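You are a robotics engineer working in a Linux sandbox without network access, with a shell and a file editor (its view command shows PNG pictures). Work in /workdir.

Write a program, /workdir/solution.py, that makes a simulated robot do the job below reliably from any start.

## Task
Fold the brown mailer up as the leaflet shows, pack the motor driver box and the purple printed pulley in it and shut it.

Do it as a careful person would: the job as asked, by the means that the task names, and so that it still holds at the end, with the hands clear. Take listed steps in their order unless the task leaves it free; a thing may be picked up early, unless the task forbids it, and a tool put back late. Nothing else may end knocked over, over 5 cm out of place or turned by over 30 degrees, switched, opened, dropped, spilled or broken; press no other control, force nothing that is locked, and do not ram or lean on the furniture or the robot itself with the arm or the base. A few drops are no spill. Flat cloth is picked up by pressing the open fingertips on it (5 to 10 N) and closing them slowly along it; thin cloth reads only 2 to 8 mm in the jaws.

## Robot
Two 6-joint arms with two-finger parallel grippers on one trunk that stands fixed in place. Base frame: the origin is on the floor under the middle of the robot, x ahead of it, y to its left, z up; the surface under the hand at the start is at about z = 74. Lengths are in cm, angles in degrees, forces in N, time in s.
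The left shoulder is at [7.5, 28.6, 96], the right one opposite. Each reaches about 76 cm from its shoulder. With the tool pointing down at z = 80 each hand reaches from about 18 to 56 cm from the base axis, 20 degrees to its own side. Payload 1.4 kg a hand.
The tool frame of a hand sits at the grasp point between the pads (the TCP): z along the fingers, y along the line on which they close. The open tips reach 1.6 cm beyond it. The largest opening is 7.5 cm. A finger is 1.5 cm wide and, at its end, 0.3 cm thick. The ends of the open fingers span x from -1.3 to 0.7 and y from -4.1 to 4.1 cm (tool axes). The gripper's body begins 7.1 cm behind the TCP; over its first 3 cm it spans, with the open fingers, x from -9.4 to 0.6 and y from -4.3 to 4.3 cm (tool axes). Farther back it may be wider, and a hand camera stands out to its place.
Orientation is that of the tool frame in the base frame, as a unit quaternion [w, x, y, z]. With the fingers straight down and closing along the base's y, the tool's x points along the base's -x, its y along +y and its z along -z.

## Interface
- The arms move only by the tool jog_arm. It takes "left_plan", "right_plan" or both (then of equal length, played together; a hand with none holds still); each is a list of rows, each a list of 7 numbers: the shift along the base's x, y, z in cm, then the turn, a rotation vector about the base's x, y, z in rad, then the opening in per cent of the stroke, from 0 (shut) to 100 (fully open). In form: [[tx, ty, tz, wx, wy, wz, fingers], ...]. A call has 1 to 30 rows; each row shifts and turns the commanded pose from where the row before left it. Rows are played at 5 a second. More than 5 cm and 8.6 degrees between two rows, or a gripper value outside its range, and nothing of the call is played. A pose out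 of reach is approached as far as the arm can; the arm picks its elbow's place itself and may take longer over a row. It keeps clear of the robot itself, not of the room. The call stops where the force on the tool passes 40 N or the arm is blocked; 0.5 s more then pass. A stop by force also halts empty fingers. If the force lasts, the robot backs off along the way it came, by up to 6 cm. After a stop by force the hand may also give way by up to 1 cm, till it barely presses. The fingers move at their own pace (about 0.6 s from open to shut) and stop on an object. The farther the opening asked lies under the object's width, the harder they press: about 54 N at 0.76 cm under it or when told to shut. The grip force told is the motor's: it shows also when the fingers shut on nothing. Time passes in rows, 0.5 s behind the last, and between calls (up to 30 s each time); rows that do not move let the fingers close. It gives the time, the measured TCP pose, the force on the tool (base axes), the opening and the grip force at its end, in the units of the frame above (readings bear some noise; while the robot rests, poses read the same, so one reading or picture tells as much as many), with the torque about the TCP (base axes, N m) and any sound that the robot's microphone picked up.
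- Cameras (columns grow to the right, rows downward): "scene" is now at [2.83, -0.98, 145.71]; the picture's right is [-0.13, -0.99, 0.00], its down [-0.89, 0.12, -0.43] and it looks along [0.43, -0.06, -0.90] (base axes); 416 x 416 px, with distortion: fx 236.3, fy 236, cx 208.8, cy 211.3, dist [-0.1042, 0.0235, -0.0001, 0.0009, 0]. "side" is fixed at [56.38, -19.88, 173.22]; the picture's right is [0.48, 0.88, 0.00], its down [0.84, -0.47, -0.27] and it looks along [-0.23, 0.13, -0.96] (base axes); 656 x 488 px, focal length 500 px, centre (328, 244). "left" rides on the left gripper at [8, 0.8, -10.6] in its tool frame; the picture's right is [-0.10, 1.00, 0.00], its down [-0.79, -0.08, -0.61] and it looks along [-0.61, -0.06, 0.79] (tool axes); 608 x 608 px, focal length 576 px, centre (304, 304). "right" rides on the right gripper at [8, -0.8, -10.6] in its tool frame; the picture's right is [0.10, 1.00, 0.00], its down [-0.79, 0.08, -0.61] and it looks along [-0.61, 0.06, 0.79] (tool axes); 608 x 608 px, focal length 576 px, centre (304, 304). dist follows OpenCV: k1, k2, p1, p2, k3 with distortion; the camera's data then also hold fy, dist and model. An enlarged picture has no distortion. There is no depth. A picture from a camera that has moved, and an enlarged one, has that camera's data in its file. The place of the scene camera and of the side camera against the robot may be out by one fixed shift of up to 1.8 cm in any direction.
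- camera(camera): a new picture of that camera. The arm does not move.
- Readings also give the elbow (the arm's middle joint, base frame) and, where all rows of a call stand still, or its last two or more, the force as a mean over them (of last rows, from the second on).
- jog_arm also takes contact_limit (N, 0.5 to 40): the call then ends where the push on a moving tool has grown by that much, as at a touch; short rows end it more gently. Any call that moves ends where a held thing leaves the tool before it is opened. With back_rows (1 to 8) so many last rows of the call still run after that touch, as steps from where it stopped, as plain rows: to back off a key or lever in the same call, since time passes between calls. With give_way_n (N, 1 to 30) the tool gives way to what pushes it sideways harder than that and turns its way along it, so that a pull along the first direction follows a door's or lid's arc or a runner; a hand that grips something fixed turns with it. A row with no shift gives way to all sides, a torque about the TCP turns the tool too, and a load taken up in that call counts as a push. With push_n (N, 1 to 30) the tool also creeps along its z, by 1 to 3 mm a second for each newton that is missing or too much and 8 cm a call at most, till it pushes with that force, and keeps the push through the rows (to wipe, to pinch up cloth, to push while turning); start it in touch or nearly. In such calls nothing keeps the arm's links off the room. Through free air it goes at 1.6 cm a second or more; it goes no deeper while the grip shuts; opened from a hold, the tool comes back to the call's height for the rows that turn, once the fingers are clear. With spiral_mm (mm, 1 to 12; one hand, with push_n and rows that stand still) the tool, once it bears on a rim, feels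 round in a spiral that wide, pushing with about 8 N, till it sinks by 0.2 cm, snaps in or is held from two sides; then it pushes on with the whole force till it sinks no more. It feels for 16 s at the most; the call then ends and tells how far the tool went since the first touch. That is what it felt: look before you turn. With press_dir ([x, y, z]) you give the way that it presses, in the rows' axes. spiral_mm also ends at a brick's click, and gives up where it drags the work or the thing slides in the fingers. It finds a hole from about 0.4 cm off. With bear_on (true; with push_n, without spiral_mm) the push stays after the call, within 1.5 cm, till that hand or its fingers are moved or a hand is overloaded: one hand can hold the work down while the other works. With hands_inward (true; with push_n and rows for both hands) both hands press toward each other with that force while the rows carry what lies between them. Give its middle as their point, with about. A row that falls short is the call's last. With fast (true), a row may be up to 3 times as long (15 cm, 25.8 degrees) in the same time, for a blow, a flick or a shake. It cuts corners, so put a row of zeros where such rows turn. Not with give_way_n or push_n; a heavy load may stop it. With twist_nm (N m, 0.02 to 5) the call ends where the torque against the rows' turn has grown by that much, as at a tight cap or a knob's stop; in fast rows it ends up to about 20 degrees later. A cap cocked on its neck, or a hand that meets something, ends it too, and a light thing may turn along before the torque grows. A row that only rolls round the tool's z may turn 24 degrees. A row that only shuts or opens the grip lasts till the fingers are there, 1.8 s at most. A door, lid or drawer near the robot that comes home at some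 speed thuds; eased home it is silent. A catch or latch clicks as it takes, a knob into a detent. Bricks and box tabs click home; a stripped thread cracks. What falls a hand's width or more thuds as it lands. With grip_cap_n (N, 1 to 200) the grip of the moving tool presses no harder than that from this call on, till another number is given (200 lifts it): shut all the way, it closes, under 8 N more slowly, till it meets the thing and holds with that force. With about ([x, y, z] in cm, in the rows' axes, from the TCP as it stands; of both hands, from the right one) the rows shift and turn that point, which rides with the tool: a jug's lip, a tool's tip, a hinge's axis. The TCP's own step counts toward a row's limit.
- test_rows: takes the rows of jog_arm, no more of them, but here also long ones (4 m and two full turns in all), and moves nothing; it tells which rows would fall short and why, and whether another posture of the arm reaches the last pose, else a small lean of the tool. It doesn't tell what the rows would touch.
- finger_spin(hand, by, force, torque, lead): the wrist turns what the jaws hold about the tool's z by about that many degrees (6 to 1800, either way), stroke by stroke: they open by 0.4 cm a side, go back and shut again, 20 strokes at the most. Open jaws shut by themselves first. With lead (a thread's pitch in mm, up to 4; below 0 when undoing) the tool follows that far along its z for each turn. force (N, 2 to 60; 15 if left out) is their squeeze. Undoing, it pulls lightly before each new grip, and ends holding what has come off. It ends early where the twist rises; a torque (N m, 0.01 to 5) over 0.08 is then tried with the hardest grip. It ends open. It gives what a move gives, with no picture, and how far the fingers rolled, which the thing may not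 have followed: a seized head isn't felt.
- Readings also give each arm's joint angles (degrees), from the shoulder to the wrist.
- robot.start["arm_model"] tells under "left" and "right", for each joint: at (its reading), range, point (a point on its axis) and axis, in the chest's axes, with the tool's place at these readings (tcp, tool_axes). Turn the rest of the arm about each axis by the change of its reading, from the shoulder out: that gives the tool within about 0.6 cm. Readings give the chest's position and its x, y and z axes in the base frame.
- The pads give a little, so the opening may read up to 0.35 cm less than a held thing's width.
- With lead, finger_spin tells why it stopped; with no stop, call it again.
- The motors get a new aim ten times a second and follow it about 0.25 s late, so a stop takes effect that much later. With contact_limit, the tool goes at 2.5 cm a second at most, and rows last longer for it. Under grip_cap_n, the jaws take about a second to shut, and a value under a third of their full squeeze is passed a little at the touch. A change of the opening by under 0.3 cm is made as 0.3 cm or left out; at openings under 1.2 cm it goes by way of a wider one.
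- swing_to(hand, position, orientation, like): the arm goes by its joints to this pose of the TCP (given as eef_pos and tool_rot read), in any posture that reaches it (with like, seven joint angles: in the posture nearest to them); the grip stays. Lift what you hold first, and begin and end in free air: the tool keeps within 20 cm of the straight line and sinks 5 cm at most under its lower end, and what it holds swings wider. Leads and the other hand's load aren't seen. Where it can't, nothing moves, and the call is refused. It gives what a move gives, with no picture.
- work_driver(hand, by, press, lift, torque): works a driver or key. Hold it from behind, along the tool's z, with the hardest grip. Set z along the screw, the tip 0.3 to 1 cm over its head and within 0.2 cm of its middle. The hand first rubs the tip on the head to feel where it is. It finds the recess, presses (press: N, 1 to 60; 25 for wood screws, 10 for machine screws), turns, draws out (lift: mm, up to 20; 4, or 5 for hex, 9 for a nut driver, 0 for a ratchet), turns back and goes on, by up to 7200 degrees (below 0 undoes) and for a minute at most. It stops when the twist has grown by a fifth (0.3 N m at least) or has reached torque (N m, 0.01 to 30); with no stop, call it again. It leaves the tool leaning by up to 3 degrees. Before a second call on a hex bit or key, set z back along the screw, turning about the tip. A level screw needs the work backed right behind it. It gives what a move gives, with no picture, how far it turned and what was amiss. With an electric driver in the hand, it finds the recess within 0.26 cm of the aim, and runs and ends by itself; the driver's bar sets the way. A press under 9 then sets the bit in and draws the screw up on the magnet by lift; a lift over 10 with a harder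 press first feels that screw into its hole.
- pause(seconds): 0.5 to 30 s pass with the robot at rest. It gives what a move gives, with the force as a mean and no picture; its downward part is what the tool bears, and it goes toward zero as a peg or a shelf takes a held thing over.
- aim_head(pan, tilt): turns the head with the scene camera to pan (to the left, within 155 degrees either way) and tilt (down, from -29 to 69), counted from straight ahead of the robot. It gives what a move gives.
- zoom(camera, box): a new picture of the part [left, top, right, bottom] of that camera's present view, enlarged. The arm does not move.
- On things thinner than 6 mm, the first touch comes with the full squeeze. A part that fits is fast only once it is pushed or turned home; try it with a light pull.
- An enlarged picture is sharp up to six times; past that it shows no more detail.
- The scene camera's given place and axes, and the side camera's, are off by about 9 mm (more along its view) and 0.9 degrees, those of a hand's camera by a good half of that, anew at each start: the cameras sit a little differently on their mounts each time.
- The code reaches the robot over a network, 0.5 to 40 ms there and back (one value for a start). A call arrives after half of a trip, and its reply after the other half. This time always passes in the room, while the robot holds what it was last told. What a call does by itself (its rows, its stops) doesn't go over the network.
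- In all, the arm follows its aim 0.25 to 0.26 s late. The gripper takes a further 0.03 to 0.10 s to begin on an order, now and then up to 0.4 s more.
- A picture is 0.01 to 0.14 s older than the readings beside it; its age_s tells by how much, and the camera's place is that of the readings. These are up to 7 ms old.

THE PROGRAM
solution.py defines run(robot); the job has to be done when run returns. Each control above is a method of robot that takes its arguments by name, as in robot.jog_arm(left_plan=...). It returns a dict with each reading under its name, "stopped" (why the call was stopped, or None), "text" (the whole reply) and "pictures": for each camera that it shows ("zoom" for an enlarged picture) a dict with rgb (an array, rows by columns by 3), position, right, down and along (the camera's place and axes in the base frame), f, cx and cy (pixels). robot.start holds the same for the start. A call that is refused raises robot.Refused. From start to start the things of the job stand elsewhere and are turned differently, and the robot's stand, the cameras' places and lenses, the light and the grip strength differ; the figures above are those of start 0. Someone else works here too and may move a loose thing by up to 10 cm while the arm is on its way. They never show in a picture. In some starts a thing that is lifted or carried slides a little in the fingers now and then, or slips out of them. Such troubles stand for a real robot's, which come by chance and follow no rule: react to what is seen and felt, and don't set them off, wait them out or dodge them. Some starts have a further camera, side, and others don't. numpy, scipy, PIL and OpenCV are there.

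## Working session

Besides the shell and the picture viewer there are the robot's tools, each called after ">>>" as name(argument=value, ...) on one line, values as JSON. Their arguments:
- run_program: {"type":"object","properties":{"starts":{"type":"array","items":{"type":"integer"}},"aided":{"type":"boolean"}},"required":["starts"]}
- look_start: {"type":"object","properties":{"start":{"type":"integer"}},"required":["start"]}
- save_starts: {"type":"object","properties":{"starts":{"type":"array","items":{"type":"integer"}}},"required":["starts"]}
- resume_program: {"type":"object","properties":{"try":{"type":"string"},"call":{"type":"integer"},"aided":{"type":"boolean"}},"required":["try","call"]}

Start 0 reads:
clock: 0.0
left_eef_pos: [26.53, 6.32, 101.24]
left_tool_rot: [-0.001, 0.002, 1.0, -0.003]
left_force: [0.5, -0.4, 0.7]
left_torque: [0.0, 0.04, 0.0]
left_width: 7.5
left_grip_force: 0.1
left_joint angles: [43.4, 16.2, 0.0, 78.6, 85.0, 89.7, 43.3]
left_elbow: [12.8, 23.6, 121.4]
right_eef_pos: [36.79, -29.23, 95.14]
right_tool_rot: [-0.001, 0.0, 1.0, 0.003]
right_force: [0.0, -0.3, 0.2]
right_torque: [0.01, 0.0, 0.0]
right_width: 7.5
right_grip_force: 0.1
right_joint angles: [1.1, 17.9, 0.0, 90.3, 71.9, 89.7, 1.1]
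right_elbow: [16.1, -29.78, 121.11]
chest position: [0.02, -0.01, 96.0]
chest axes: [[1.0, -0.0004, 0.0], [0.0004, 1.0, 0.0], [0.0, 0.0, 1.0]]
head pan, tilt: [-7.5, 64.2]
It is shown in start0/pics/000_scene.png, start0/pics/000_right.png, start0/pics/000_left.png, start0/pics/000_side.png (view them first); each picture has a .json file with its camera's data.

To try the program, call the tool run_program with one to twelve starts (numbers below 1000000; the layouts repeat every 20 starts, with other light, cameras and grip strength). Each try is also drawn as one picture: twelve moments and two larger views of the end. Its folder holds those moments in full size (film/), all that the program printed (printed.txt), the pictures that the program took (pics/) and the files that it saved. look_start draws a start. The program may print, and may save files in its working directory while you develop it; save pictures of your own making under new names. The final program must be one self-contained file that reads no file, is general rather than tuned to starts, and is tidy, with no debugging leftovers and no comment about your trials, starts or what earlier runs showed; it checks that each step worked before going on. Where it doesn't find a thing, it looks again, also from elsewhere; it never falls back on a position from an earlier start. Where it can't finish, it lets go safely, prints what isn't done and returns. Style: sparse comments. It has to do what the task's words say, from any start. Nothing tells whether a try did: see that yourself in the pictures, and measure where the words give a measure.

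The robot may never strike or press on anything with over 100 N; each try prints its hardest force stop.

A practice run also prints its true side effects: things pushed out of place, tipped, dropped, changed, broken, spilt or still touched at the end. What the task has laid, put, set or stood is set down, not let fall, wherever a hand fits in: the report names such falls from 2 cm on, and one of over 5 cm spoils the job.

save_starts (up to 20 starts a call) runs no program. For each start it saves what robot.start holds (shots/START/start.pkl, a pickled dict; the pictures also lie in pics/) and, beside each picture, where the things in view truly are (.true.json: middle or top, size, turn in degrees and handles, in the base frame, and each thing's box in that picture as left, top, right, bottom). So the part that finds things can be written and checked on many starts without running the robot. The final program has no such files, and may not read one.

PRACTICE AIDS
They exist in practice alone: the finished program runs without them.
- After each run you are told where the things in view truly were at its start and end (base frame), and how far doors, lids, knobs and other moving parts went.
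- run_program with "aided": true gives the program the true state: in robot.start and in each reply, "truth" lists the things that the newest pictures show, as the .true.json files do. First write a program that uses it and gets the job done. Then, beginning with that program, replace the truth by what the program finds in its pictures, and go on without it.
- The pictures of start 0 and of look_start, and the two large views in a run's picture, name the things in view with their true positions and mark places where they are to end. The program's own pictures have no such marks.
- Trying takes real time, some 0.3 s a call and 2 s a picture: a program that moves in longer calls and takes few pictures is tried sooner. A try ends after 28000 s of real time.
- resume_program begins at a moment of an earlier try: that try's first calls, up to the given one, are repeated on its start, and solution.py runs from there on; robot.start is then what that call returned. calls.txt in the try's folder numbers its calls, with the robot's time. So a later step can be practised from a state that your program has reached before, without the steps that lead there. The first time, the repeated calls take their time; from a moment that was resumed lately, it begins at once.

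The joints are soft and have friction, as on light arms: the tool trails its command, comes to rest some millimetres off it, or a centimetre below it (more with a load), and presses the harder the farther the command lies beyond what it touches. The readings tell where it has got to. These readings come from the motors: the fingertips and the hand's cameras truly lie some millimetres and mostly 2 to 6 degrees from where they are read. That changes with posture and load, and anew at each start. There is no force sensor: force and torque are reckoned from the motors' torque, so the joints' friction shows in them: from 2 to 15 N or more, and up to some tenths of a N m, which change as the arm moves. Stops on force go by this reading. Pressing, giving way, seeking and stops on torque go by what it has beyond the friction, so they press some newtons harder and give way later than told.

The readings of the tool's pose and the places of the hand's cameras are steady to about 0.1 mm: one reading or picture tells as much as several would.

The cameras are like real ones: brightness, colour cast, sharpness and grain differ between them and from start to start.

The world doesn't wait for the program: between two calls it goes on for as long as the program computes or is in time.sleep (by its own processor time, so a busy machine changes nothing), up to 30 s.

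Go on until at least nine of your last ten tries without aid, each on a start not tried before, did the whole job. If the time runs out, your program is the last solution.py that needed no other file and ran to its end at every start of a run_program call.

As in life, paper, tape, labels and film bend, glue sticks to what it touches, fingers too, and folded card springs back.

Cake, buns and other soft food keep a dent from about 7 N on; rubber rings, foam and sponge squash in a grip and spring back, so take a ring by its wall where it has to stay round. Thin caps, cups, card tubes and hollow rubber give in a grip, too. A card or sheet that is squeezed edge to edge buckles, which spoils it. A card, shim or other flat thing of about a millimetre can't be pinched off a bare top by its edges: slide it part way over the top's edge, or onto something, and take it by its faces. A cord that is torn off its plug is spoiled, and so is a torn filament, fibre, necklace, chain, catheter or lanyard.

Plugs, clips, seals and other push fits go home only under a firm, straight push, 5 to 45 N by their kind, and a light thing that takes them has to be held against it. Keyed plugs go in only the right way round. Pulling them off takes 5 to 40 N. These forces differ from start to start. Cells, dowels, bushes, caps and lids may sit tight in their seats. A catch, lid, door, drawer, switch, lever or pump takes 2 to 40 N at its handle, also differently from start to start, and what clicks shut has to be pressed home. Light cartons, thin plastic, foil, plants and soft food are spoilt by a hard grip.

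```bash
cd /workdir; ls -laR . | head -50; cat start0/pics/*.json; nproc; free -g; python3 -V
```

```text
.:
total 16
drwxr-xr-x  4 agent agent 4096 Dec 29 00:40 .
drwxr-xr-x 22 root  root  4096 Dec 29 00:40 ..
drwxr-xr-x  2 agent agent 4096 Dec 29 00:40 pics
drwxr-xr-x  3 agent agent 4096 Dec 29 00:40 start0

./pics:
total 8
drwxr-xr-x 2 agent agent 4096 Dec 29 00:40 .
drwxr-xr-x 4 agent agent 4096 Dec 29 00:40 ..

./start0:
total 12
drwxr-xr-x 3 agent agent 4096 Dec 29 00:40 .
drwxr-xr-x 4 agent agent 4096 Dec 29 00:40 ..
drwxr-xr-x 2 agent agent 4096 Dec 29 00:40 pics

./start0/pics:
total 1628
drwxr-xr-x 2 agent agent   4096 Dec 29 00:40 .
drwxr-xr-x 3 agent agent   4096 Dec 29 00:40 ..
-rw-r--r-- 1 agent agent    196 Jan  1  1970 000_left.json
-rw-r--r-- 1 agent agent 446381 Jan  1  1970 000_left.png
-rw-r--r-- 1 agent agent    196 Jan  1  1970 000_right.json
-rw-r--r-- 1 agent agent 476879 Jan  1  1970 000_right.png
-rw-r--r-- 1 agent agent    275 Jan  1  1970 000_scene.json
-rw-r--r-- 1 agent agent 263625 Jan  1  1970 000_scene.png
-rw-r--r-- 1 agent agent    194 Jan  1  1970 000_side.json
-rw-r--r-- 1 agent agent 450501 Jan  1  1970 000_side.png
{"position": [18.64, 7.01, 111.84], "right": [0.1018, 0.9948, -0.006], "down": [0.7878, -0.0769, 0.6112], "along": [0.6076, -0.0669, -0.7915], "f": 575.9, "cx": 304.0, "cy": 304.0, "age_s": 0.036}{"position": [28.83, -29.97, 105.87], "right": [-0.0959, 0.9953, 0.0055], "down": [0.788, 0.0725, 0.6114], "along": [0.6082, 0.0629, -0.7914], "f": 575.9, "cx": 304.0, "cy": 304.0, "age_s": 0.035}{"position": [2.83, -0.98, 145.71], "right": [-0.1317, -0.9913, 0.0], "down": [-0.8926, 0.1186, -0.4349], "along": [0.4311, -0.0573, -0.9005], "f": 236.3, "cx": 208.8, "cy": 211.3, "fy": 236.0, "dist": [-0.1042, 0.0235, -0.0001, 0.0009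, 0], "model": "radial", "age_s": 0.015}{"position": [56.38, -19.88, 173.22], "right": [0.4841, 0.875, 0.0], "down": [0.843, -0.4664, -0.2681], "along": [-0.2346, 0.1298, -0.9634], "f": 499.9, "cx": 328.0, "cy": 244.0, "age_s": 0.078}2
               total        used        free      shared  buff/cache   available
Mem:               3           0           3           0           0           3
Swap:              0           0           0
Python 3.13.15
```

View /workdir/start0/pics/000_scene.png

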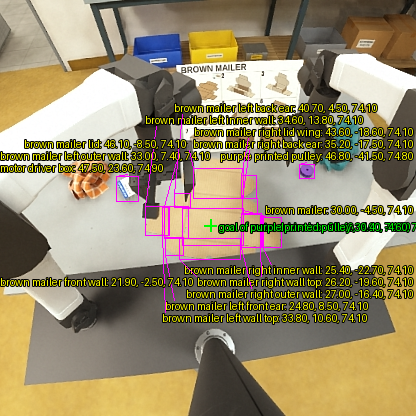

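View /workdir/start0/pics/000_right.png

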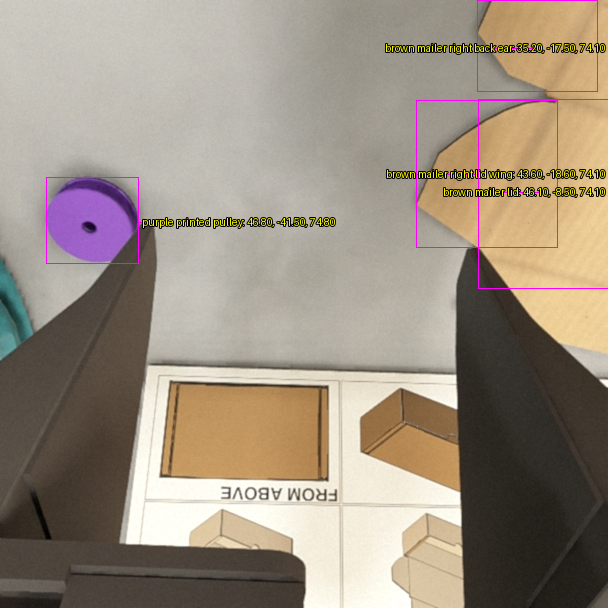

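View /workdir/start0/pics/000_left.png

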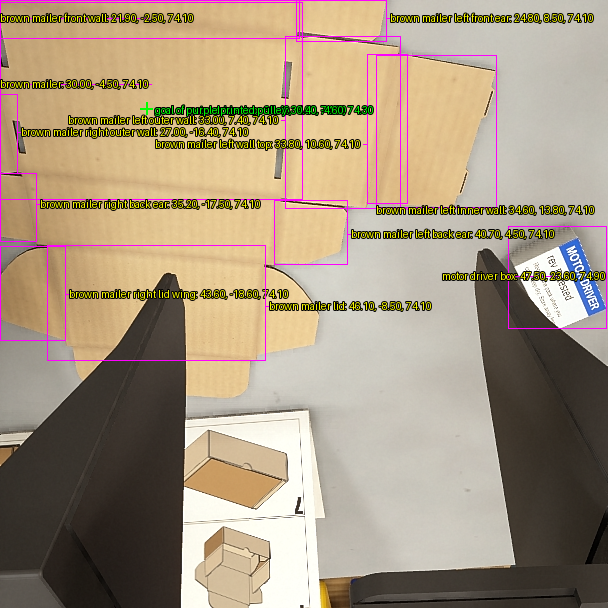

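View /workdir/start0/pics/000_side.png

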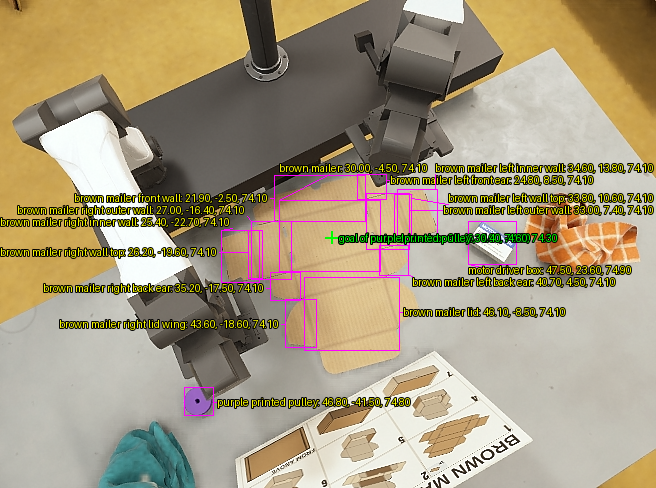

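>>> save_starts(starts=[0,1,2,3,4,5,6,7,8,9,10,11,12,13,14,15,16,17,18,19])

```text
shots/0: start.pkl, pics/000_scene.true.json, pics/000_right.true.json, pics/000_left.true.json, pics/000_side.true.json
shots/1: start.pkl, pics/000_scene.true.json, pics/000_right.true.json, pics/000_left.true.json, pics/000_side.true.json
shots/2: start.pkl, pics/000_scene.true.json, pics/000_right.true.json, pics/000_left.true.json, pics/000_side.true.json
shots/3: start.pkl, pics/000_scene.true.json, pics/000_right.true.json, pics/000_left.true.json, pics/000_side.true.json
shots/4: start.pkl, pics/000_scene.true.json, pics/000_right.true.json, pics/000_left.true.json, pics/000_side.true.json
shots/5: start.pkl, pics/000_scene.true.json, pics/000_right.true.json, pics/000_left.true.json, pics/000_side.true.json
shots/6: start.pkl, pics/000_scene.true.json, pics/000_right.true.json, pics/000_left.true.json, pics/000_side.true.json
shots/7: start.pkl, pics/000_scene.true.json, pics/000_right.true.json, pics/000_left.true.json, pics/000_side.true.json
shots/8: start.pkl, pics/000_scene.true.json, pics/000_right.true.json, pics/000_left.true.json, pics/000_side.true.json
shots/9: start.pkl, pics/000_scene.true.json, pics/000_right.true.json, pics/000_left.true.json, pics/000_side.true.json
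shots/10: start.pkl, pics/000_scene.true.json, pics/000_right.true.json, pics/000_left.true.json, pics/000_side.true.json
shots/11: start.pkl, pics/000_scene.true.json, pics/000_right.true.json, pics/000_left.true.json, pics/000_side.true.json
shots/12: start.pkl, pics/000_scene.true.json, pics/000_right.true.json, pics/000_left.true.json, pics/000_side.true.json
shots/13: start.pkl, pics/000_scene.true.json, pics/000_right.true.json, pics/000_left.true.json, pics/000_side.true.json
shots/14: start.pkl, pics/000_scene.true.json, pics/000_right.true.json, pics/000_left.true.json, pics/000_side.true.json
shots/15: start.pkl, pics/000_scene.true.json, pics/000_right.true.json, pics/000_left.true.json, pics/000_side.true.json
shots/16: start.pkl, pics/000_scene.true.json, pics/000_right.true.json, pics/000_left.true.json, pics/000_side.true.json
shots/17: start.pkl, pics/000_scene.true.json, pics/000_right.true.json, pics/000_left.true.json, pics/000_side.true.json
shots/18: start.pkl, pics/000_scene.true.json, pics/000_right.true.json, pics/000_left.true.json, pics/000_side.true.json
shots/19: start.pkl, pics/000_scene.true.json, pics/000_right.true.json, pics/000_left.true.json, pics/000_side.true.json
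```

```bash
cd /workdir; ls -R shots | head -40; cat shots/0/pics/*scene.true.json; pip list 2>/dev/null
```

```text
shots:
0
1
10
11
12
13
14
15
16
17
18
19
2
3
4
5
6
7
8
9

shots/0:
pics
start.pkl

shots/0/pics:
000_left.json
000_left.png
000_left.true.json
000_right.json
000_right.png
000_right.true.json
000_scene.json
000_scene.png
000_scene.true.json
000_side.json
000_side.png
000_side.true.json

{"time_s": 0.0, "things": [{"name": "brown mailer", "centre": [30.0, -4.5, 74.1], "size": [18.6, 10.8, 0.3], "yaw": -104.0, "tilt": 0, "foot_top_z": [74.0, 74.3], "box": [182, 208, 243, 245]}, {"name": "motor driver box", "centre": [47.5, 23.6, 74.9], "size": [8.0, 4.8, 1.8], "yaw": 25.0, "tilt": 0, "foot_top_z": [74.0, 75.8], "box": [116, 176, 138, 201]}, {"name": "brown mailer inside", "top": [30.4, -4.6, 74.3], "size": [14.2, 8.1], "yaw": -104.0}, {"name": "purple printed pulley", "centre": [46.8, -41.5, 74.8], "size": [5.0, 4.8, 1.7], "yaw": -176.0, "tilt": 0, "foot_top_z": [74.0, 75.7], "box": [299, 164, 314, 178]}, {"name": "brown mailer right back ear", "centre": [35.2, -17.5, 74.1], "handles": [[34.4, -19.2, 74.1]], "moves": "turns", "axis": [-0.97, 0.24, 0.0], "pivot": [36.0, -15.3, 74.1], "now": 0.0, "shut_open": [90.0, 0.0], "box": [242, 198, 257, 214]}, {"name": "brown mailer right lid wing", "centre": [43.6, -18.6, 74.1], "handles": [[44.1, -20.8, 74.1]], "moves": "turns", "axis": [-0.97, 0.24, 0.0], "pivot": [43.9, -16.4, 74.1], "now": 0.0, "shut_open": [90.0, 0.0], "box": [241, 175, 256, 198]}, {"name": "brown mailer right inner wall", "centre": [25.4, -22.7, 74.1], "handles": [[24.9, -24.8, 74.1]], "moves": "turns", "axis": [-0.97, 0.24, 0.0], "pivot": [26.1, -19.9, 74.1], "now": 0.0, "shut_open": [90.0, 0.0], "box": [262, 217, 281, 247]}, {"name": "brown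 mailer right wall top", "centre": [26.2, -19.6, 74.1], "moves": "turns", "axis": [-0.97, 0.24, 0.0], "pivot": [26.3, -19.3, 74.1], "now": 0.0, "shut_open": [90.0, 0.0], "box": [260, 216, 263, 246]}, {"name": "brown mailer right outer wall", "centre": [27.0, -16.4, 74.1], "moves": "turns", "axis": [-0.97, 0.24, 0.0], "pivot": [27.7, -13.5, 74.1], "now": -0.0, "shut_open": [90.0, 0.0], "box": [241, 213, 261, 247]}, {"name": "brown mailer left front ear", "centre": [24.8, 8.5, 74.1], "handles": [[25.6, 10.2, 74.1]], "moves": "turns", "axis": [0.97, -0.24, 0.0], "pivot": [24.0, 6.3, 74.1], "now": -0.0, "shut_open": [90.0, 0.0], "box": [165, 237, 183, 255]}, {"name": "brown mailer left outer wall", "centre": [33.0, 7.4, 74.1], "moves": "turns", "axis": [0.97, -0.24, 0.0], "pivot": [32.3, 4.6, 74.1], "now": -0.0, "shut_open": [90.0, 0.0], "box": [164, 206, 188, 238]}, {"name": "brown mailer left wall top", "centre": [33.8, 10.6, 74.1], "moves": "turns", "axis": [0.97, -0.24, 0.0], "pivot": [33.7, 10.3, 74.1], "now": 0.0, "shut_open": [90.0, 0.0], "box": [162, 207, 169, 235]}, {"name": "brown mailer front wall", "centre": [21.9, -2.5, 74.1], "moves": "turns", "axis": [0.24, 0.97, 0.0], "pivot": [24.8, -3.2, 74.1], "now": 0.0, "shut_open": [90.0, 0.0], "box": [179, 238, 240, 259]}, {"name": "brown mailer left inner wall", "centre": [34.6, 13.8, 74.1], "handles": [[35.1, 15.8, 74.1]], "moves": "turns", "axis": [0.97, -0.24, 0.0], "pivot": [33.9, 10.9, 74.1], "now": 0.0, "shut_open": [90.0, 0.0], "box": [145, 206, 168, 235]}, {"name": "brown mailer left back ear", "centre": [40.7, 4.5, 74.1], "handles": [[40.8, 6.4, 74.1]], "moves": "turns", "axis": [0.97, -0.24, 0.0], "pivot": [40.4, 2.2, 74.1], "now": 0.0, "shut_open": [90.0, 0.0], "box": [174, 193, 190, 207]}, {"name": "brown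 mailer lid", "centre": [46.1, -8.5, 74.1], "moves": "turns", "axis": [-0.24, -0.97, 0.0], "pivot": [41.0, -7.2, 74.1], "now": -0.0, "shut_open": [90.0, 0.0], "box": [193, 168, 243, 198]}]}
```

```bash
cd /workdir; python3 -c "
import pickle,json
d=pickle.load(open('shots/0/start.pkl','rb'))
for k,v in d.items():
    if k=='pictures':
        for c,p in v.items(): print(c,{a:(b.shape if hasattr(b,'shape') and a=='rgb' else b) for a,b in p.items()})
    else: print(k,repr(v))
"
python3 - <<'E'
import json,glob
for s in range(20):
    T={}
    for f in glob.glob(f'/workdir/shots/{s}/pics/*.true.json'):
        for t in json.load(open(f))['things']: T[t['name']]=t
    print(s, len(glob.glob(f'/workdir/shots/{s}/pics/*.true.json')))
    for n,t in T.items():
        if 'moves' not in t: print('   ',n,t.get('centre',t.get('top')),t['size'],t['yaw'])
E
python3 -c "
import numpy,scipy,cv2,PIL;print(numpy.__version__,scipy.__version__,cv2.__version__,PIL.__version__)
import matplotlib"; python3 -c "import mujoco"; which gcc g++
```

```text
stopped None
text 'clock: 0.0\nleft_eef_pos: [26.53, 6.32, 101.24]\nleft_tool_rot: [-0.001, 0.002, 1.0, -0.003]\nleft_force: [0.5, -0.4, 0.7]\nleft_torque: [0.0, 0.04, 0.0]\nleft_width: 7.5\nleft_grip_force: 0.1\nleft_joint angles: [43.4, 16.2, 0.0, 78.6, 85.0, 89.7, 43.3]\nleft_elbow: [12.8, 23.6, 121.4]\nright_eef_pos: [36.79, -29.23, 95.14]\nright_tool_rot: [-0.001, 0.0, 1.0, 0.003]\nright_force: [0.0, -0.3, 0.2]\nright_torque: [0.01, 0.0, 0.0]\nright_width: 7.5\nright_grip_force: 0.1\nright_joint angles: [1.1, 17.9, 0.0, 90.3, 71.9, 89.7, 1.1]\nright_elbow: [16.1, -29.78, 121.11]\nchest position: [0.02, -0.01, 96.0]\nchest axes: [[1.0, -0.0004, 0.0], [0.0004, 1.0, 0.0], [0.0, 0.0, 1.0]]\nhead pan, tilt: [-7.5, 64.2]'
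clock 0.0
left_eef_pos [26.53, 6.32, 101.24]
left_tool_rot [-0.001, 0.002, 1.0, -0.003]
left_force [0.5, -0.4, 0.7]
left_torque [0.0, 0.04, 0.0]
left_width 7.5
left_grip_force 0.1
left_joint angles [43.4, 16.2, 0.0, 78.6, 85.0, 89.7, 43.3]
left_elbow [12.8, 23.6, 121.4]
right_eef_pos [36.79, -29.23, 95.14]
right_tool_rot [-0.001, 0.0, 1.0, 0.003]
right_force [0.0, -0.3, 0.2]
right_torque [0.01, 0.0, 0.0]
right_width 7.5
right_grip_force 0.1
right_joint angles [1.1, 17.9, 0.0, 90.3, 71.9, 89.7, 1.1]
right_elbow [16.1, -29.78, 121.11]
chest position [0.02, -0.01, 96.0]
chest axes [[1.0, -0.0004, 0.0], [0.0004, 1.0, 0.0], [0.0, 0.0, 1.0]]
head pan, tilt [-7.5, 64.2]
scene {'position': array([  2.83,  -0.98, 145.71]), 'right': array([-0.1317, -0.9913,  0.    ]), 'down': array([-0.8926,  0.1186, -0.4349]), 'along': array([ 0.4311, -0.0573, -0.9005]), 'f': 236.3, 'cx': 208.8, 'cy': 211.3, 'fy': 236.0, 'dist': array([-1.042e-01,  2.350e-02, -1.000e-04,  9.000e-04,  0.000e+00]), 'model': 'radial', 'age_s': 0.015, 'rgb': (416, 416, 3)}
right {'position': array([ 28.83, -29.97, 105.87]), 'right': array([-0.0959,  0.9953,  0.0055]), 'down': array([0.788 , 0.0725, 0.6114]), 'along': array([ 0.6082,  0.0629, -0.7914]), 'f': 575.9, 'cx': 304.0, 'cy': 304.0, 'age_s': 0.035, 'rgb': (608, 608, 3)}
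left {'position': array([ 18.64,   7.01, 111.84]), 'right': array([ 0.1018,  0.9948, -0.006 ]), 'down': array([ 0.7878, -0.0769,  0.6112]), 'along': array([ 0.6076, -0.0669, -0.7915]), 'f': 575.9, 'cx': 304.0, 'cy': 304.0, 'age_s': 0.036, 'rgb': (608, 608, 3)}
side {'position': array([ 56.38, -19.88, 173.22]), 'right': array([0.4841, 0.875 , 0.    ]), 'down': array([ 0.843 , -0.4664, -0.2681]), 'along': array([-0.2346,  0.1298, -0.9634]), 'f': 499.9, 'cx': 328.0, 'cy': 244.0, 'age_s': 0.078, 'rgb': (488, 656, 3)}
arm_model {'left': {'at': [43.4, 16.19, 0.0, 78.63, 84.98, 89.67, 43.25], 'range': [[-148.0, 173.0], [-88.0, 118.0], [0.0, 0.0], [2.0, 175.0], [-88.0, 88.0], [2.0, 178.0], [-118.0, 118.0]], 'point': [[6.0, 30.0, -4.09], [7.45, 28.62, 0.0], [7.45, 28.62, 0.0], [12.8, 23.57, 25.35], [30.9, 6.45, 29.28], [33.79, 3.72, 21.89], [30.92, 6.41, 18.35]], 'axis': [[0.0, 0.0, -1.0], [0.6871, 0.7266, 0.0], [0.0, 0.0, 0.0], [0.6871, 0.7266, 0.0], [0.6871, 0.7266, 0.0], [0.7266, -0.6871, 0.0036], [0.0013, 0.0066, 1.0]], 'slides': [False, False, False, False, False, False, False], 'tcp': [26.5, 6.33, 5.25], 'tool_axes': [[-1.0, 0.0026, 0.0013], [0.0026, 1.0, -0.0066], [-0.0013, -0.0066, -1.0]]}, 'right': {'at': [1.12, 17.86, 0.0, 90.33, 71.87, 89.71, 1.1], 'range': [[-148.0, 173.0], [-88.0, 118.0], [0.0, 0.0], [2.0, 175.0], [-88.0, 88.0], [2.0, 178.0], [-118.0, 118.0]], 'point': [[6.0, -30.0, -4.09], [8.0, -29.96, 0.0], [8.0, -29.96, 0.0], [16.1, -29.8, 25.13], [41.24, -29.31, 23.18], [45.18, -29.24, 15.78], [41.23, -29.3, 12.25]], 'axis': [[0.0, 0.0, 1.0], [-0.0195, 0.9998, 0.0], [0.0, 0.0, 0.0], [-0.0195, 0.9998, 0.0], [-0.0195, 0.9998, 0.0], [-0.9998, -0.0195, 0.001], [-0.0011, 0.0051, -1.0]], 'slides': [False, False, False, False, False, False, False], 'tcp': [36.81, -29.23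, -0.85], 'tool_axes': [[-1.0, -0.0003, 0.0011], [-0.0003, 1.0, 0.0051], [-0.0011, 0.0051, -1.0]]}}
0 4
    brown mailer [30.0, -4.5, 74.1] [18.6, 10.8, 0.3] -104.0
    motor driver box [47.5, 23.6, 74.9] [8.0, 4.8, 1.8] 25.0
    brown mailer inside [30.4, -4.6, 74.3] [14.2, 8.1] -104.0
    purple printed pulley [46.8, -41.5, 74.8] [5.0, 4.8, 1.7] -176.0
1 4
    brown mailer [33.2, 3.5, 74.1] [18.6, 10.8, 0.3] -108.0
    motor driver box [44.3, 35.8, 74.9] [8.0, 4.8, 1.8] -89.0
    brown mailer inside [33.6, 3.4, 74.3] [14.2, 8.1] -108.0
    purple printed pulley [50.7, -26.0, 74.8] [5.0, 4.8, 1.7] -170.0
2 4
    brown mailer [35.9, -9.9, 74.1] [18.6, 10.8, 0.3] -90.0
    motor driver box [43.6, 28.6, 74.9] [8.0, 4.8, 1.8] 94.0
    brown mailer inside [36.3, -9.9, 74.3] [14.2, 8.1] -90.0
    purple printed pulley [47.7, -35.5, 74.8] [5.0, 4.8, 1.7] 162.0
2.3.5 1.16.1 4.12.0 12.3.0Traceback (most recent call last):
  File "<stdin>", line 8, in <module>
KeyError: 'size'
Traceback (most recent call last):
  File "<string>", line 3, in <module>
    import matplotlib
ModuleNotFoundError: No module named 'matplotlib'
which: no gcc in (/usr/local/sbin:/usr/local/bin:/usr/sbin:/usr/bin:/sbin:/bin)
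which: no g++ in (/usr/local/sbin:/usr/local/bin:/usr/sbin:/usr/bin:/sbin:/bin)
```

```bash
cd /workdir; mkdir -p v; python3 - <<'E'
from PIL import Image
W=Image.new('RGB',(416*5,416*4))
for s in range(20):
    W.paste(Image.open(f'shots/{s}/pics/000_scene.png').resize((416,416)),(416*(s%5),416*(s//5)))
W.save('v/all_scene.png')
E
```

```text
(no output)
```

View /workdir/v/all_scene.png

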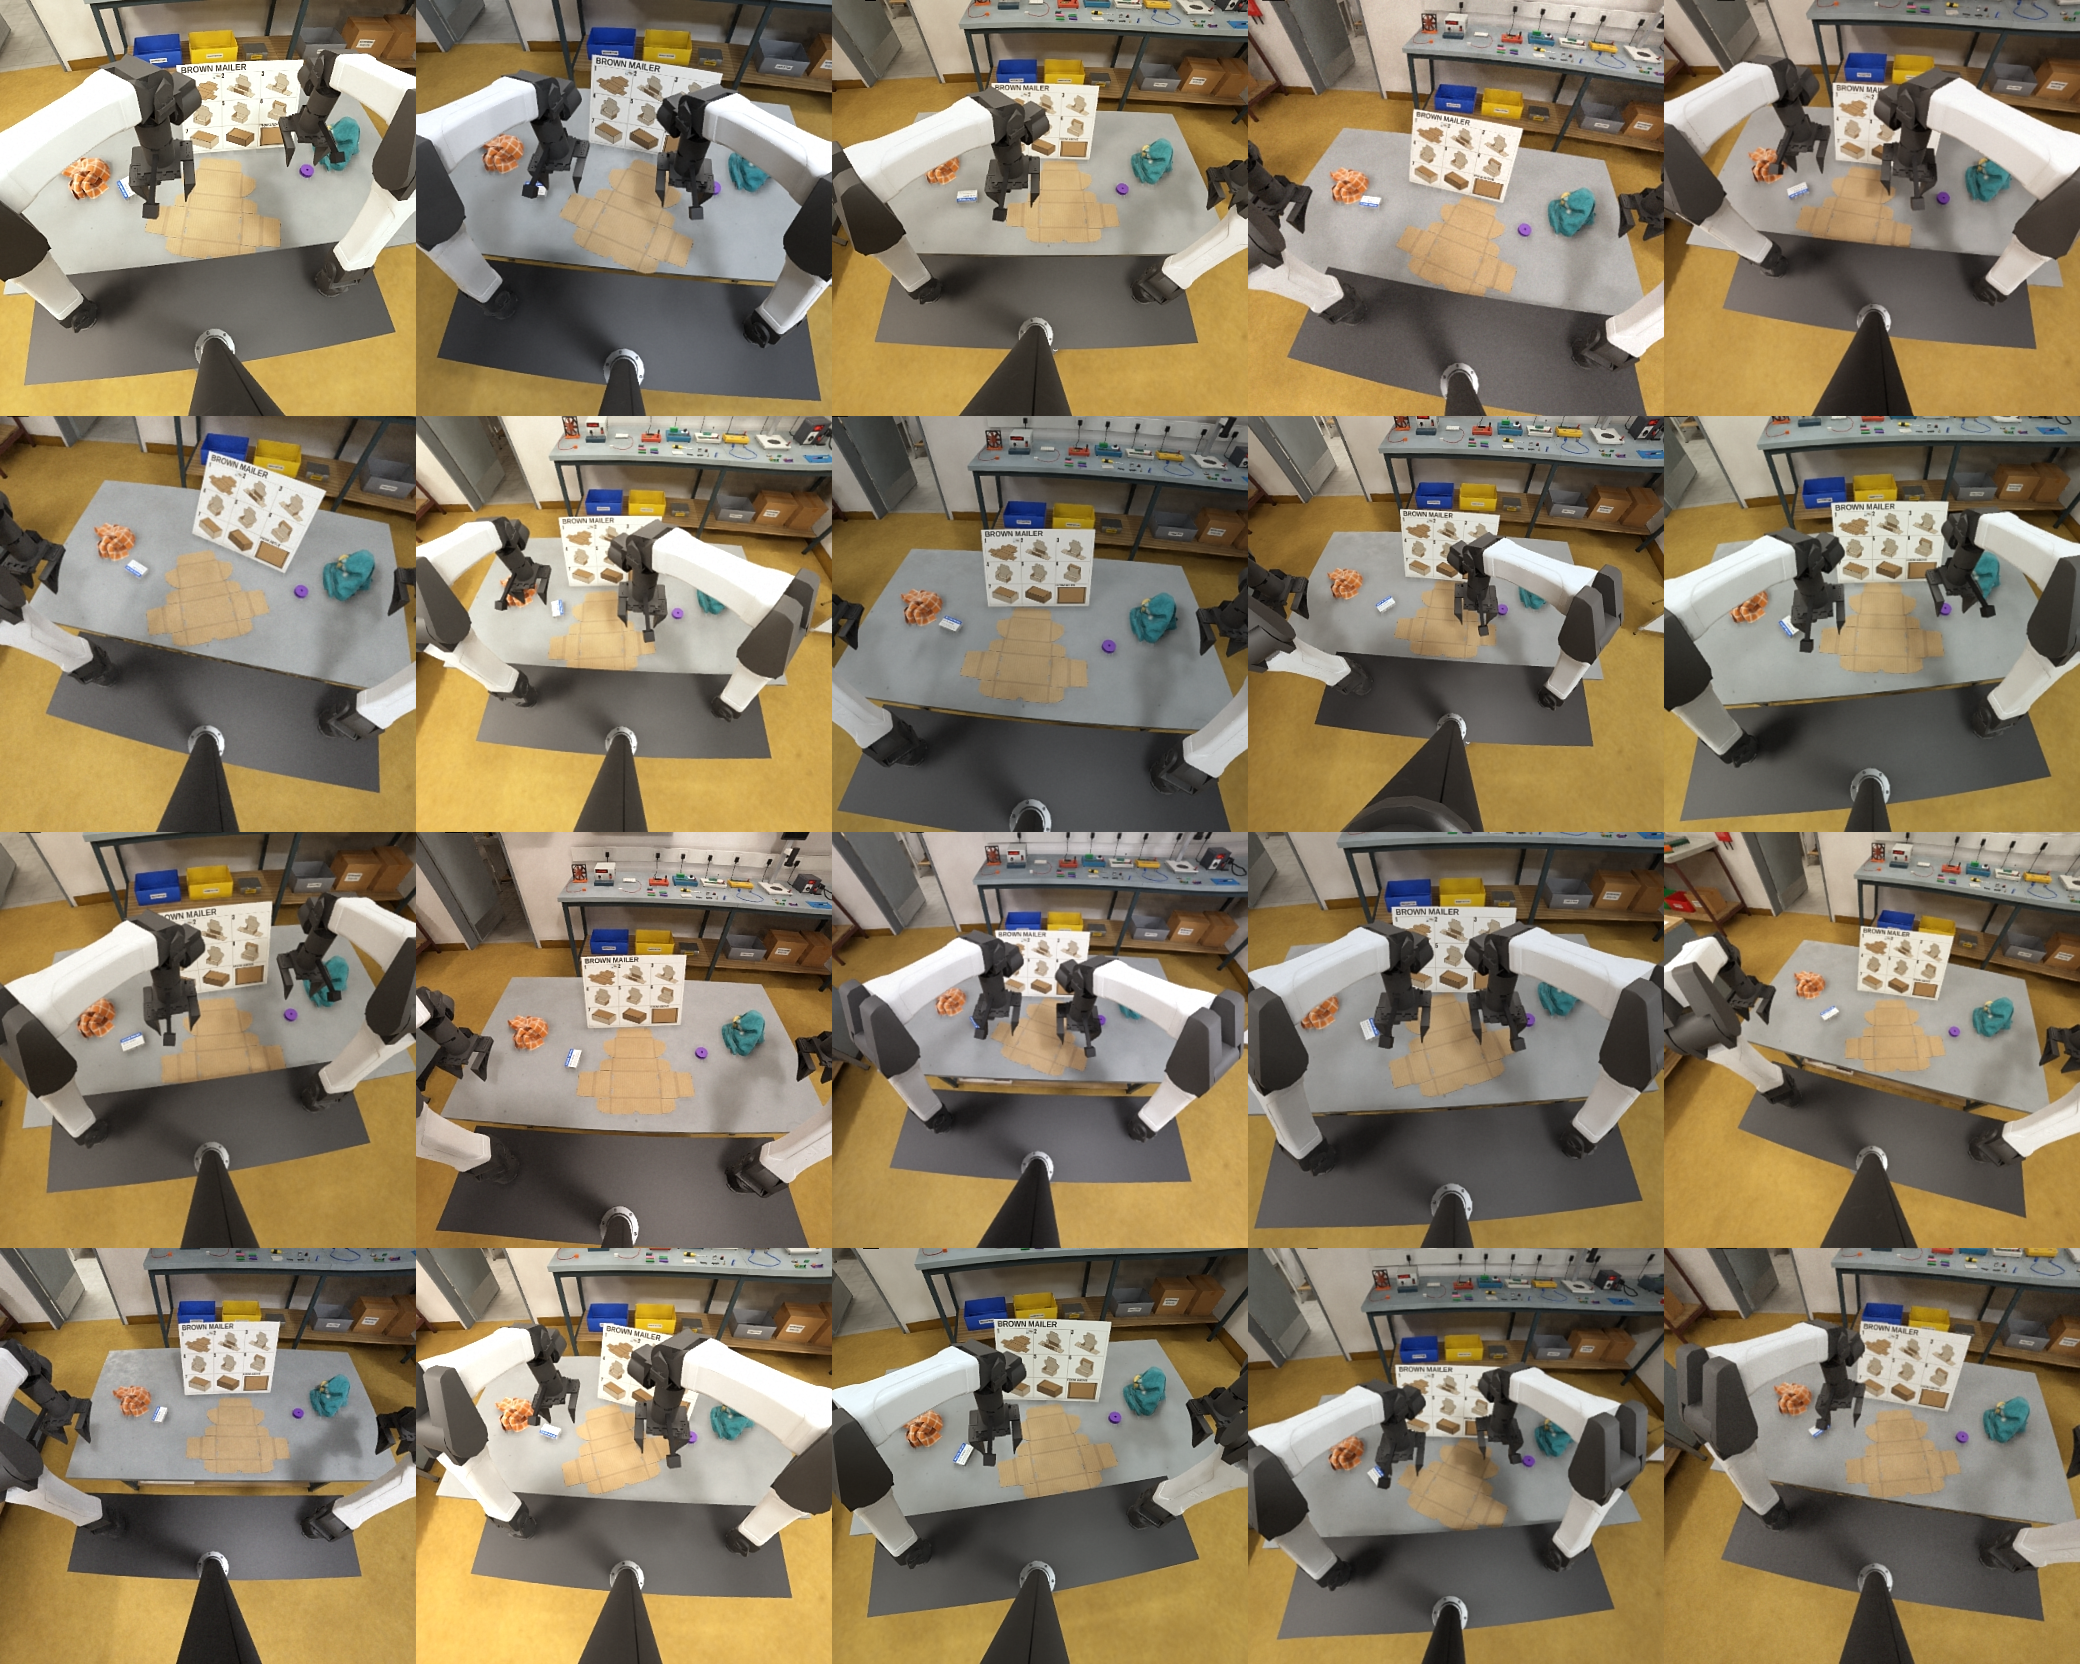

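```bash
cd /workdir; python3 - <<'E'
import json,glob,pickle
import numpy as np
parts={}
for s in range(20):
    T={}
    for f in glob.glob(f'/workdir/shots/{s}/pics/*.true.json'):
        for t in json.load(open(f))['things']: T[t['name']]=t
    d=pickle.load(open(f'shots/{s}/start.pkl','rb'))
    print(s, list(d['pictures']), d['left_eef_pos'],d['right_eef_pos'],d['chest position'],d['head pan, tilt'],d['pictures']['scene']['position'])
    print('    ',' | '.join(f"{n} {t.get('centre',t.get('top'))} {t.get('size')} {t.get('yaw')}" for n,t in T.items() if 'moves' not in t and 'inside' not in n))
    m=T['brown mailer']; a=np.radians(m['yaw']+90); R=np.array([[np.cos(a),-np.sin(a)],[np.sin(a),np.cos(a)]])
    for n,t in T.items():
        if 'moves' in t:
            loc=lambda p:(np.array(p[:2])-m['centre'][:2])@R
            parts.setdefault(n,[]).append([*loc(t['centre']),*loc(t['pivot']),*(loc(t['handles'][0]) if 'handles' in t else [0,0]),t['now']])
for n,v in sorted(parts.items()):
    print(n,len(v),np.round(np.mean(v,0),2),np.round(np.std(v,0),2))
E
```

```text
0 ['scene', 'right', 'left', 'side'] [26.53, 6.32, 101.24] [36.79, -29.23, 95.14] [0.02, -0.01, 96.0] [-7.5, 64.2] [  2.83  -0.98 145.71]
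     brown mailer [30.0, -4.5, 74.1] [18.6, 10.8, 0.3] -104.0 | motor driver box [47.5, 23.6, 74.9] [8.0, 4.8, 1.8] 25.0 | purple printed pulley [46.8, -41.5, 74.8] [5.0, 4.8, 1.7] -176.0
1 ['scene', 'right', 'left', 'side'] [34.44, 19.22, 95.18] [32.13, -9.22, 95.15] [0.0, -0.02, 96.0] [5.8, 64.1] [  2.89   0.77 145.73]
     brown mailer [33.2, 3.5, 74.1] [18.6, 10.8, 0.3] -108.0 | motor driver box [44.3, 35.8, 74.9] [8.0, 4.8, 1.8] -89.0 | purple printed pulley [50.7, -26.0, 74.8] [5.0, 4.8, 1.7] -170.0
2 ['scene', 'right', 'left', 'side'] [26.75, 5.79, 100.33] [28.31, -57.16, 95.3] [0.02, 0.0, 96.02] [0.4, 63.3] [3.0500e+00 6.0000e-02 1.4583e+02]
     brown mailer [35.9, -9.9, 74.1] [18.6, 10.8, 0.3] -90.0 | motor driver box [43.6, 28.6, 74.9] [8.0, 4.8, 1.8] 94.0 | purple printed pulley [47.7, -35.5, 74.8] [5.0, 4.8, 1.7] 162.0 | teal t-shirt [61.9, -52.0, 77.5] None None
3 ['scene', 'right', 'left', 'side'] [21.49, 51.15, 98.56] [37.57, -44.91, 94.85] [-0.0, -0.01, 96.02] [9.6, 57.3] [  3.91   1.43 146.69]
     brown mailer [30.6, 7.0, 74.1] [18.6, 10.8, 0.3] -103.0 | motor driver box [47.5, 45.5, 74.9] [8.0, 4.8, 1.8] 92.0 | purple printed pulley [45.7, -17.6, 74.8] [5.0, 4.8, 1.7] 167.0 | teal t-shirt [56.9, -37.0, 77.5] None None | napkin [54.6, 58.8, 76.2] None None
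4 ['scene', 'right', 'left', 'side'] [32.23, 22.7, 99.15] [26.96, -4.79, 100.06] [-0.01, -0.01, 96.0] [6.4, 66.4] [  2.49   0.79 145.44]
     brown mailer [24.8, 11.4, 74.1] [18.6, 10.8, 0.3] -95.0 | motor driver box [37.4, 36.1, 74.9] [8.0, 4.8, 1.8] 121.0 | purple printed pulley [40.3, -22.5, 74.8] [5.0, 4.8, 1.7] 138.0
5 ['scene', 'right', 'left', 'side'] [22.92, 50.3, 98.19] [36.41, -46.81, 94.91] [-0.0, -0.0, 96.0] [12.7, 67.8] [  2.11   1.51 145.26]
     brown mailer [35.8, 8.4, 74.1] [18.6, 10.8, 0.3] -66.0 | motor driver box [47.6, 39.5, 74.9] [8.0, 4.8, 1.8] 67.0 | purple printed pulley [51.0, -24.0, 74.8] [5.0, 4.8, 1.7] 170.0 | teal t-shirt [61.9, -42.0, 77.5] None None | napkin [59.6, 53.8, 76.2] None None
6 ['scene', 'right', 'left', 'side'] [35.63, 31.51, 95.1] [27.06, -3.94, 98.44] [-0.02, -0.0, 95.99] [3.0, 64.8] [  2.79   0.39 145.64]
     brown mailer [28.8, 10.2, 74.1] [18.6, 10.8, 0.3] -84.0 | motor driver box [44.9, 31.9, 74.9] [8.0, 4.8, 1.8] -161.0 | purple printed pulley [45.0, -22.1, 74.8] [5.0, 4.8, 1.7] 141.0
7 ['scene', 'right', 'left', 'side'] [28.44, 57.06, 95.29] [36.08, -47.42, 95.03] [-0.02, -0.01, 96.0] [4.5, 54.0] [  4.49   0.72 147.19]
     brown mailer [36.4, 7.1, 74.1] [18.6, 10.8, 0.3] -90.0 | motor driver box [51.8, 38.2, 74.9] [8.0, 4.8, 1.8] -108.0 | purple printed pulley [47.6, -22.8, 74.8] [5.0, 4.8, 1.7] -163.0 | teal t-shirt [61.9, -42.0, 77.5] None None | napkin [59.6, 53.8, 76.2] None None
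8 ['scene', 'right', 'left', 'side'] [22.77, 49.43, 100.8] [26.92, -4.62, 95.15] [0.02, 0.01, 96.01] [4.5, 64.8] [  2.79   0.58 145.64]
     brown mailer [32.0, 5.8, 74.1] [18.6, 10.8, 0.3] -90.0 | motor driver box [43.2, 34.7, 74.9] [8.0, 4.8, 1.8] -47.0 | purple printed pulley [44.1, -18.9, 74.8] [5.0, 4.8, 1.7] 173.0
9 ['scene', 'right', 'left', 'side'] [32.21, 8.97, 95.3] [35.1, -26.22, 95.16] [-0.01, -0.01, 96.01] [-5.6, 61.2] [  3.37  -0.78 146.12]
     brown mailer [37.4, -7.9, 74.1] [18.6, 10.8, 0.3] -98.0 | motor driver box [46.5, 25.0, 74.9] [8.0, 4.8, 1.8] 36.0 | purple printed pulley [48.5, -33.8, 74.8] [5.0, 4.8, 1.7] 150.0
10 ['scene', 'right', 'left', 'side'] [27.15, 3.65, 97.88] [34.99, -31.49, 95.17] [-0.01, -0.0, 95.99] [-8.8, 67.4] [  2.26  -1.06 145.3 ]
     brown mailer [23.6, -8.5, 74.1] [18.6, 10.8, 0.3] -93.0 | motor driver box [36.0, 23.1, 74.9] [8.0, 4.8, 1.8] -75.0 | purple printed pulley [39.0, -37.5, 74.8] [5.0, 4.8, 1.7] -175.0
11 ['scene', 'right', 'left', 'side'] [27.74, 44.21, 95.15] [30.36, -55.22, 95.22] [-0.01, -0.01, 95.99] [1.3, 55.3] [  4.33   0.2  146.98]
     brown mailer [36.9, -3.9, 74.1] [18.6, 10.8, 0.3] -88.0 | motor driver box [46.5, 21.1, 74.9] [8.0, 4.8, 1.8] -7.0 | purple printed pulley [51.3, -31.1, 74.8] [5.0, 4.8, 1.7] 153.0 | teal t-shirt [61.9, -52.0, 77.5] None None | napkin [59.6, 43.8, 76.2] None None
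12 ['scene', 'right', 'left', 'side'] [31.07, 12.07, 99.35] [31.11, -11.33, 95.16] [0.01, -0.01, 96.0] [2.6, 60.6] [  3.5    0.36 146.2 ]
     brown mailer [40.8, 1.6, 74.1] [18.6, 10.8, 0.3] -110.0 | motor driver box [51.8, 31.0, 74.9] [8.0, 4.8, 1.8] 36.0 | purple printed pulley [54.3, -26.8, 74.8] [5.0, 4.8, 1.7] -155.0
13 ['scene', 'right', 'left', 'side'] [32.28, 8.34, 95.25] [30.9, -12.53, 95.19] [-0.01, -0.01, 95.99] [-3.7, 62.0] [  3.26  -0.51 146.01]
     brown mailer [36.7, -3.3, 74.1] [18.6, 10.8, 0.3] -75.0 | motor driver box [48.5, 26.4, 74.9] [8.0, 4.8, 1.8] -156.0 | purple printed pulley [49.4, -30.6, 74.8] [5.0, 4.8, 1.7] 177.0
14 ['scene', 'right', 'left', 'side'] [25.16, 48.16, 98.0] [34.27, -50.55, 95.3] [0.02, -0.01, 96.0] [14.6, 61.7] [  3.07   2.   146.05]
     brown mailer [39.6, 1.4, 74.1] [18.6, 10.8, 0.3] -73.0 | motor driver box [48.8, 35.6, 74.9] [8.0, 4.8, 1.8] -36.0 | purple printed pulley [54.1, -23.8, 74.8] [5.0, 4.8, 1.7] -164.0 | teal t-shirt [66.9, -42.0, 77.5] None None
15 ['scene', 'right', 'left', 'side'] [28.92, 41.9, 99.14] [27.79, -57.39, 95.23] [-0.01, 0.0, 95.99] [0.5, 66.3] [2.5400e+00 6.0000e-02 1.4544e+02]
     brown mailer [39.2, -10.5, 74.1] [18.6, 10.8, 0.3] -90.0 | motor driver box [55.6, 24.6, 74.9] [8.0, 4.8, 1.8] -13.0 | purple printed pulley [57.1, -39.5, 74.8] [5.0, 4.8, 1.7] 163.0 | napkin [64.6, 38.8, 76.2] None None | teal t-shirt [66.9, -57.0, 77.5] None None
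16 ['scene', 'right', 'left', 'side'] [37.6, 22.92, 95.18] [26.59, -6.39, 99.36] [0.01, 0.0, 95.98] [3.9, 64.6] [  2.82   0.5  145.66]
     brown mailer [34.7, 5.8, 74.1] [18.6, 10.8, 0.3] -69.0 | motor driver box [45.6, 35.2, 74.9] [8.0, 4.8, 1.8] 73.0 | purple printed pulley [45.8, -22.9, 74.8] [5.0, 4.8, 1.7] -166.0
17 ['scene', 'right', 'left', 'side'] [27.13, 3.63, 95.31] [20.16, -51.87, 97.87] [-0.01, -0.01, 96.02] [-9.2, 65.8] [  2.54  -1.15 145.51]
     brown mailer [30.2, -12.8, 74.1] [18.6, 10.8, 0.3] -88.0 | motor driver box [39.1, 21.2, 74.9] [8.0, 4.8, 1.8] -29.0 | purple printed pulley [46.4, -39.6, 74.8] [5.0, 4.8, 1.7] 173.0
18 ['scene', 'right', 'left', 'side'] [31.72, 10.8, 95.25] [35.8, -16.8, 95.14] [0.0, -0.02, 95.99] [-4.4, 58.9] [  3.75  -0.64 146.45]
     brown mailer [32.0, -2.1, 74.1] [18.6, 10.8, 0.3] -119.0 | motor driver box [41.3, 27.0, 74.9] [8.0, 4.8, 1.8] -141.0 | purple printed pulley [44.2, -35.9, 74.8] [5.0, 4.8, 1.7] -170.0
19 ['scene', 'right', 'left', 'side'] [35.72, 16.92, 95.27] [25.54, -47.61, 102.17] [0.0, 0.02, 96.01] [10.0, 64.9] [  2.67   1.29 145.62]
     brown mailer [33.7, -4.8, 74.1] [18.6, 10.8, 0.3] -75.0 | motor driver box [44.7, 31.3, 74.9] [8.0, 4.8, 1.8] 139.0 | purple printed pulley [50.4, -27.6, 74.8] [5.0, 4.8, 1.7] 144.0
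brown mailer back wall 11 [ 8.36 -0.02  5.39 -0.02  0.    0.    0.  ] [0.04 0.07 0.04 0.05 0.   0.   0.  ]
brown mailer front wall 11 [-8.33  0.02 -5.39  0.01  0.    0.    0.  ] [0.04 0.04 0.03 0.04 0.   0.   0.  ]
brown mailer left back ear 13 [ 8.23 11.34  8.44  8.98  7.85 13.19  0.  ] [0.07 0.06 0.06 0.06 0.07 0.07 0.  ]
brown mailer left front ear 18 [-8.19 11.39 -8.41  9.   -7.8  13.2   0.  ] [0.07 0.04 0.06 0.05 0.09 0.05 0.  ]
brown mailer left inner wall 19 [3.000e-02 1.881e+01 2.000e-02 1.590e+01 1.000e-02 2.093e+01 0.000e+00] [0.09 0.03 0.08 0.03 0.12 0.05 0.  ]
brown mailer left lid wing 8 [16.59 10.34 16.37  8.19 17.69 12.37  0.  ] [0.08 0.09 0.06 0.11 0.08 0.1  0.  ]
brown mailer left outer wall 19 [2.000e-02 1.229e+01 1.000e-02 9.330e+00 0.000e+00 0.000e+00 0.000e+00] [0.08 0.03 0.07 0.05 0.   0.   0.  ]
brown mailer left wall top 18 [ 0.02 15.58  0.02 15.24  0.    0.    0.  ] [0.09 0.03 0.08 0.04 0.   0.   0.  ]
brown mailer lid 6 [16.54 -0.04 11.28 -0.03  0.    0.    0.  ] [0.04 0.05 0.03 0.04 0.   0.   0.  ]
brown mailer right back ear 13 [  8.18 -11.36   8.42  -8.99   7.8  -13.18   0.  ] [0.06 0.06 0.05 0.07 0.07 0.07 0.  ]
brown mailer right front ear 12 [ -8.21 -11.36  -8.43  -9.    -7.84 -13.17   0.  ] [0.06 0.04 0.05 0.05 0.06 0.04 0.  ]
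brown mailer right inner wall 18 [-2.000e-02 -1.881e+01 -3.000e-02 -1.590e+01 -3.000e-02 -2.094e+01
  0.000e+00] [0.08 0.04 0.08 0.03 0.09 0.04 0.  ]
brown mailer right lid wing 10 [ 16.59 -10.39  16.36  -8.2   17.65 -12.4    0.  ] [0.07 0.09 0.05 0.09 0.07 0.1  0.  ]
brown mailer right outer wall 13 [-3.000e-02 -1.229e+01 -1.000e-02 -9.330e+00  0.000e+00  0.000e+00
  0.000e+00] [0.07 0.03 0.06 0.04 0.   0.   0.  ]
brown mailer right wall top 18 [ -0.03 -15.58  -0.02 -15.23   0.     0.     0.  ] [0.07 0.04 0.07 0.03 0.   0.   0.  ]
brown mailer tuck flap 1 [24.4  -0.12 21.73 -0.03 26.17 -0.08  0.  ] [0. 0. 0. 0. 0. 0. 0.]
```

```bash
cd /workdir; cat > solution.py <<'E'
import numpy as np
def run(robot):
    r=robot.zoom(camera='scene',box=[140,100,280,215])
    r=robot.zoom(camera='scene',box=[148,125,218,175])
    r=robot.zoom(camera='scene',box=[200,125,270,175])
    r=robot.zoom(camera='scene',box=[148,150,218,200])
    r=robot.zoom(camera='scene',box=[200,150,270,200])
    r=robot.zoom(camera='scene',box=[120,185,270,295])
    print(r['text'])
    print({k:v for k,v in r['pictures']['zoom'].items() if k!='rgb'}, r['pictures']['zoom']['rgb'].shape)
E
```

```text
(no output)
```

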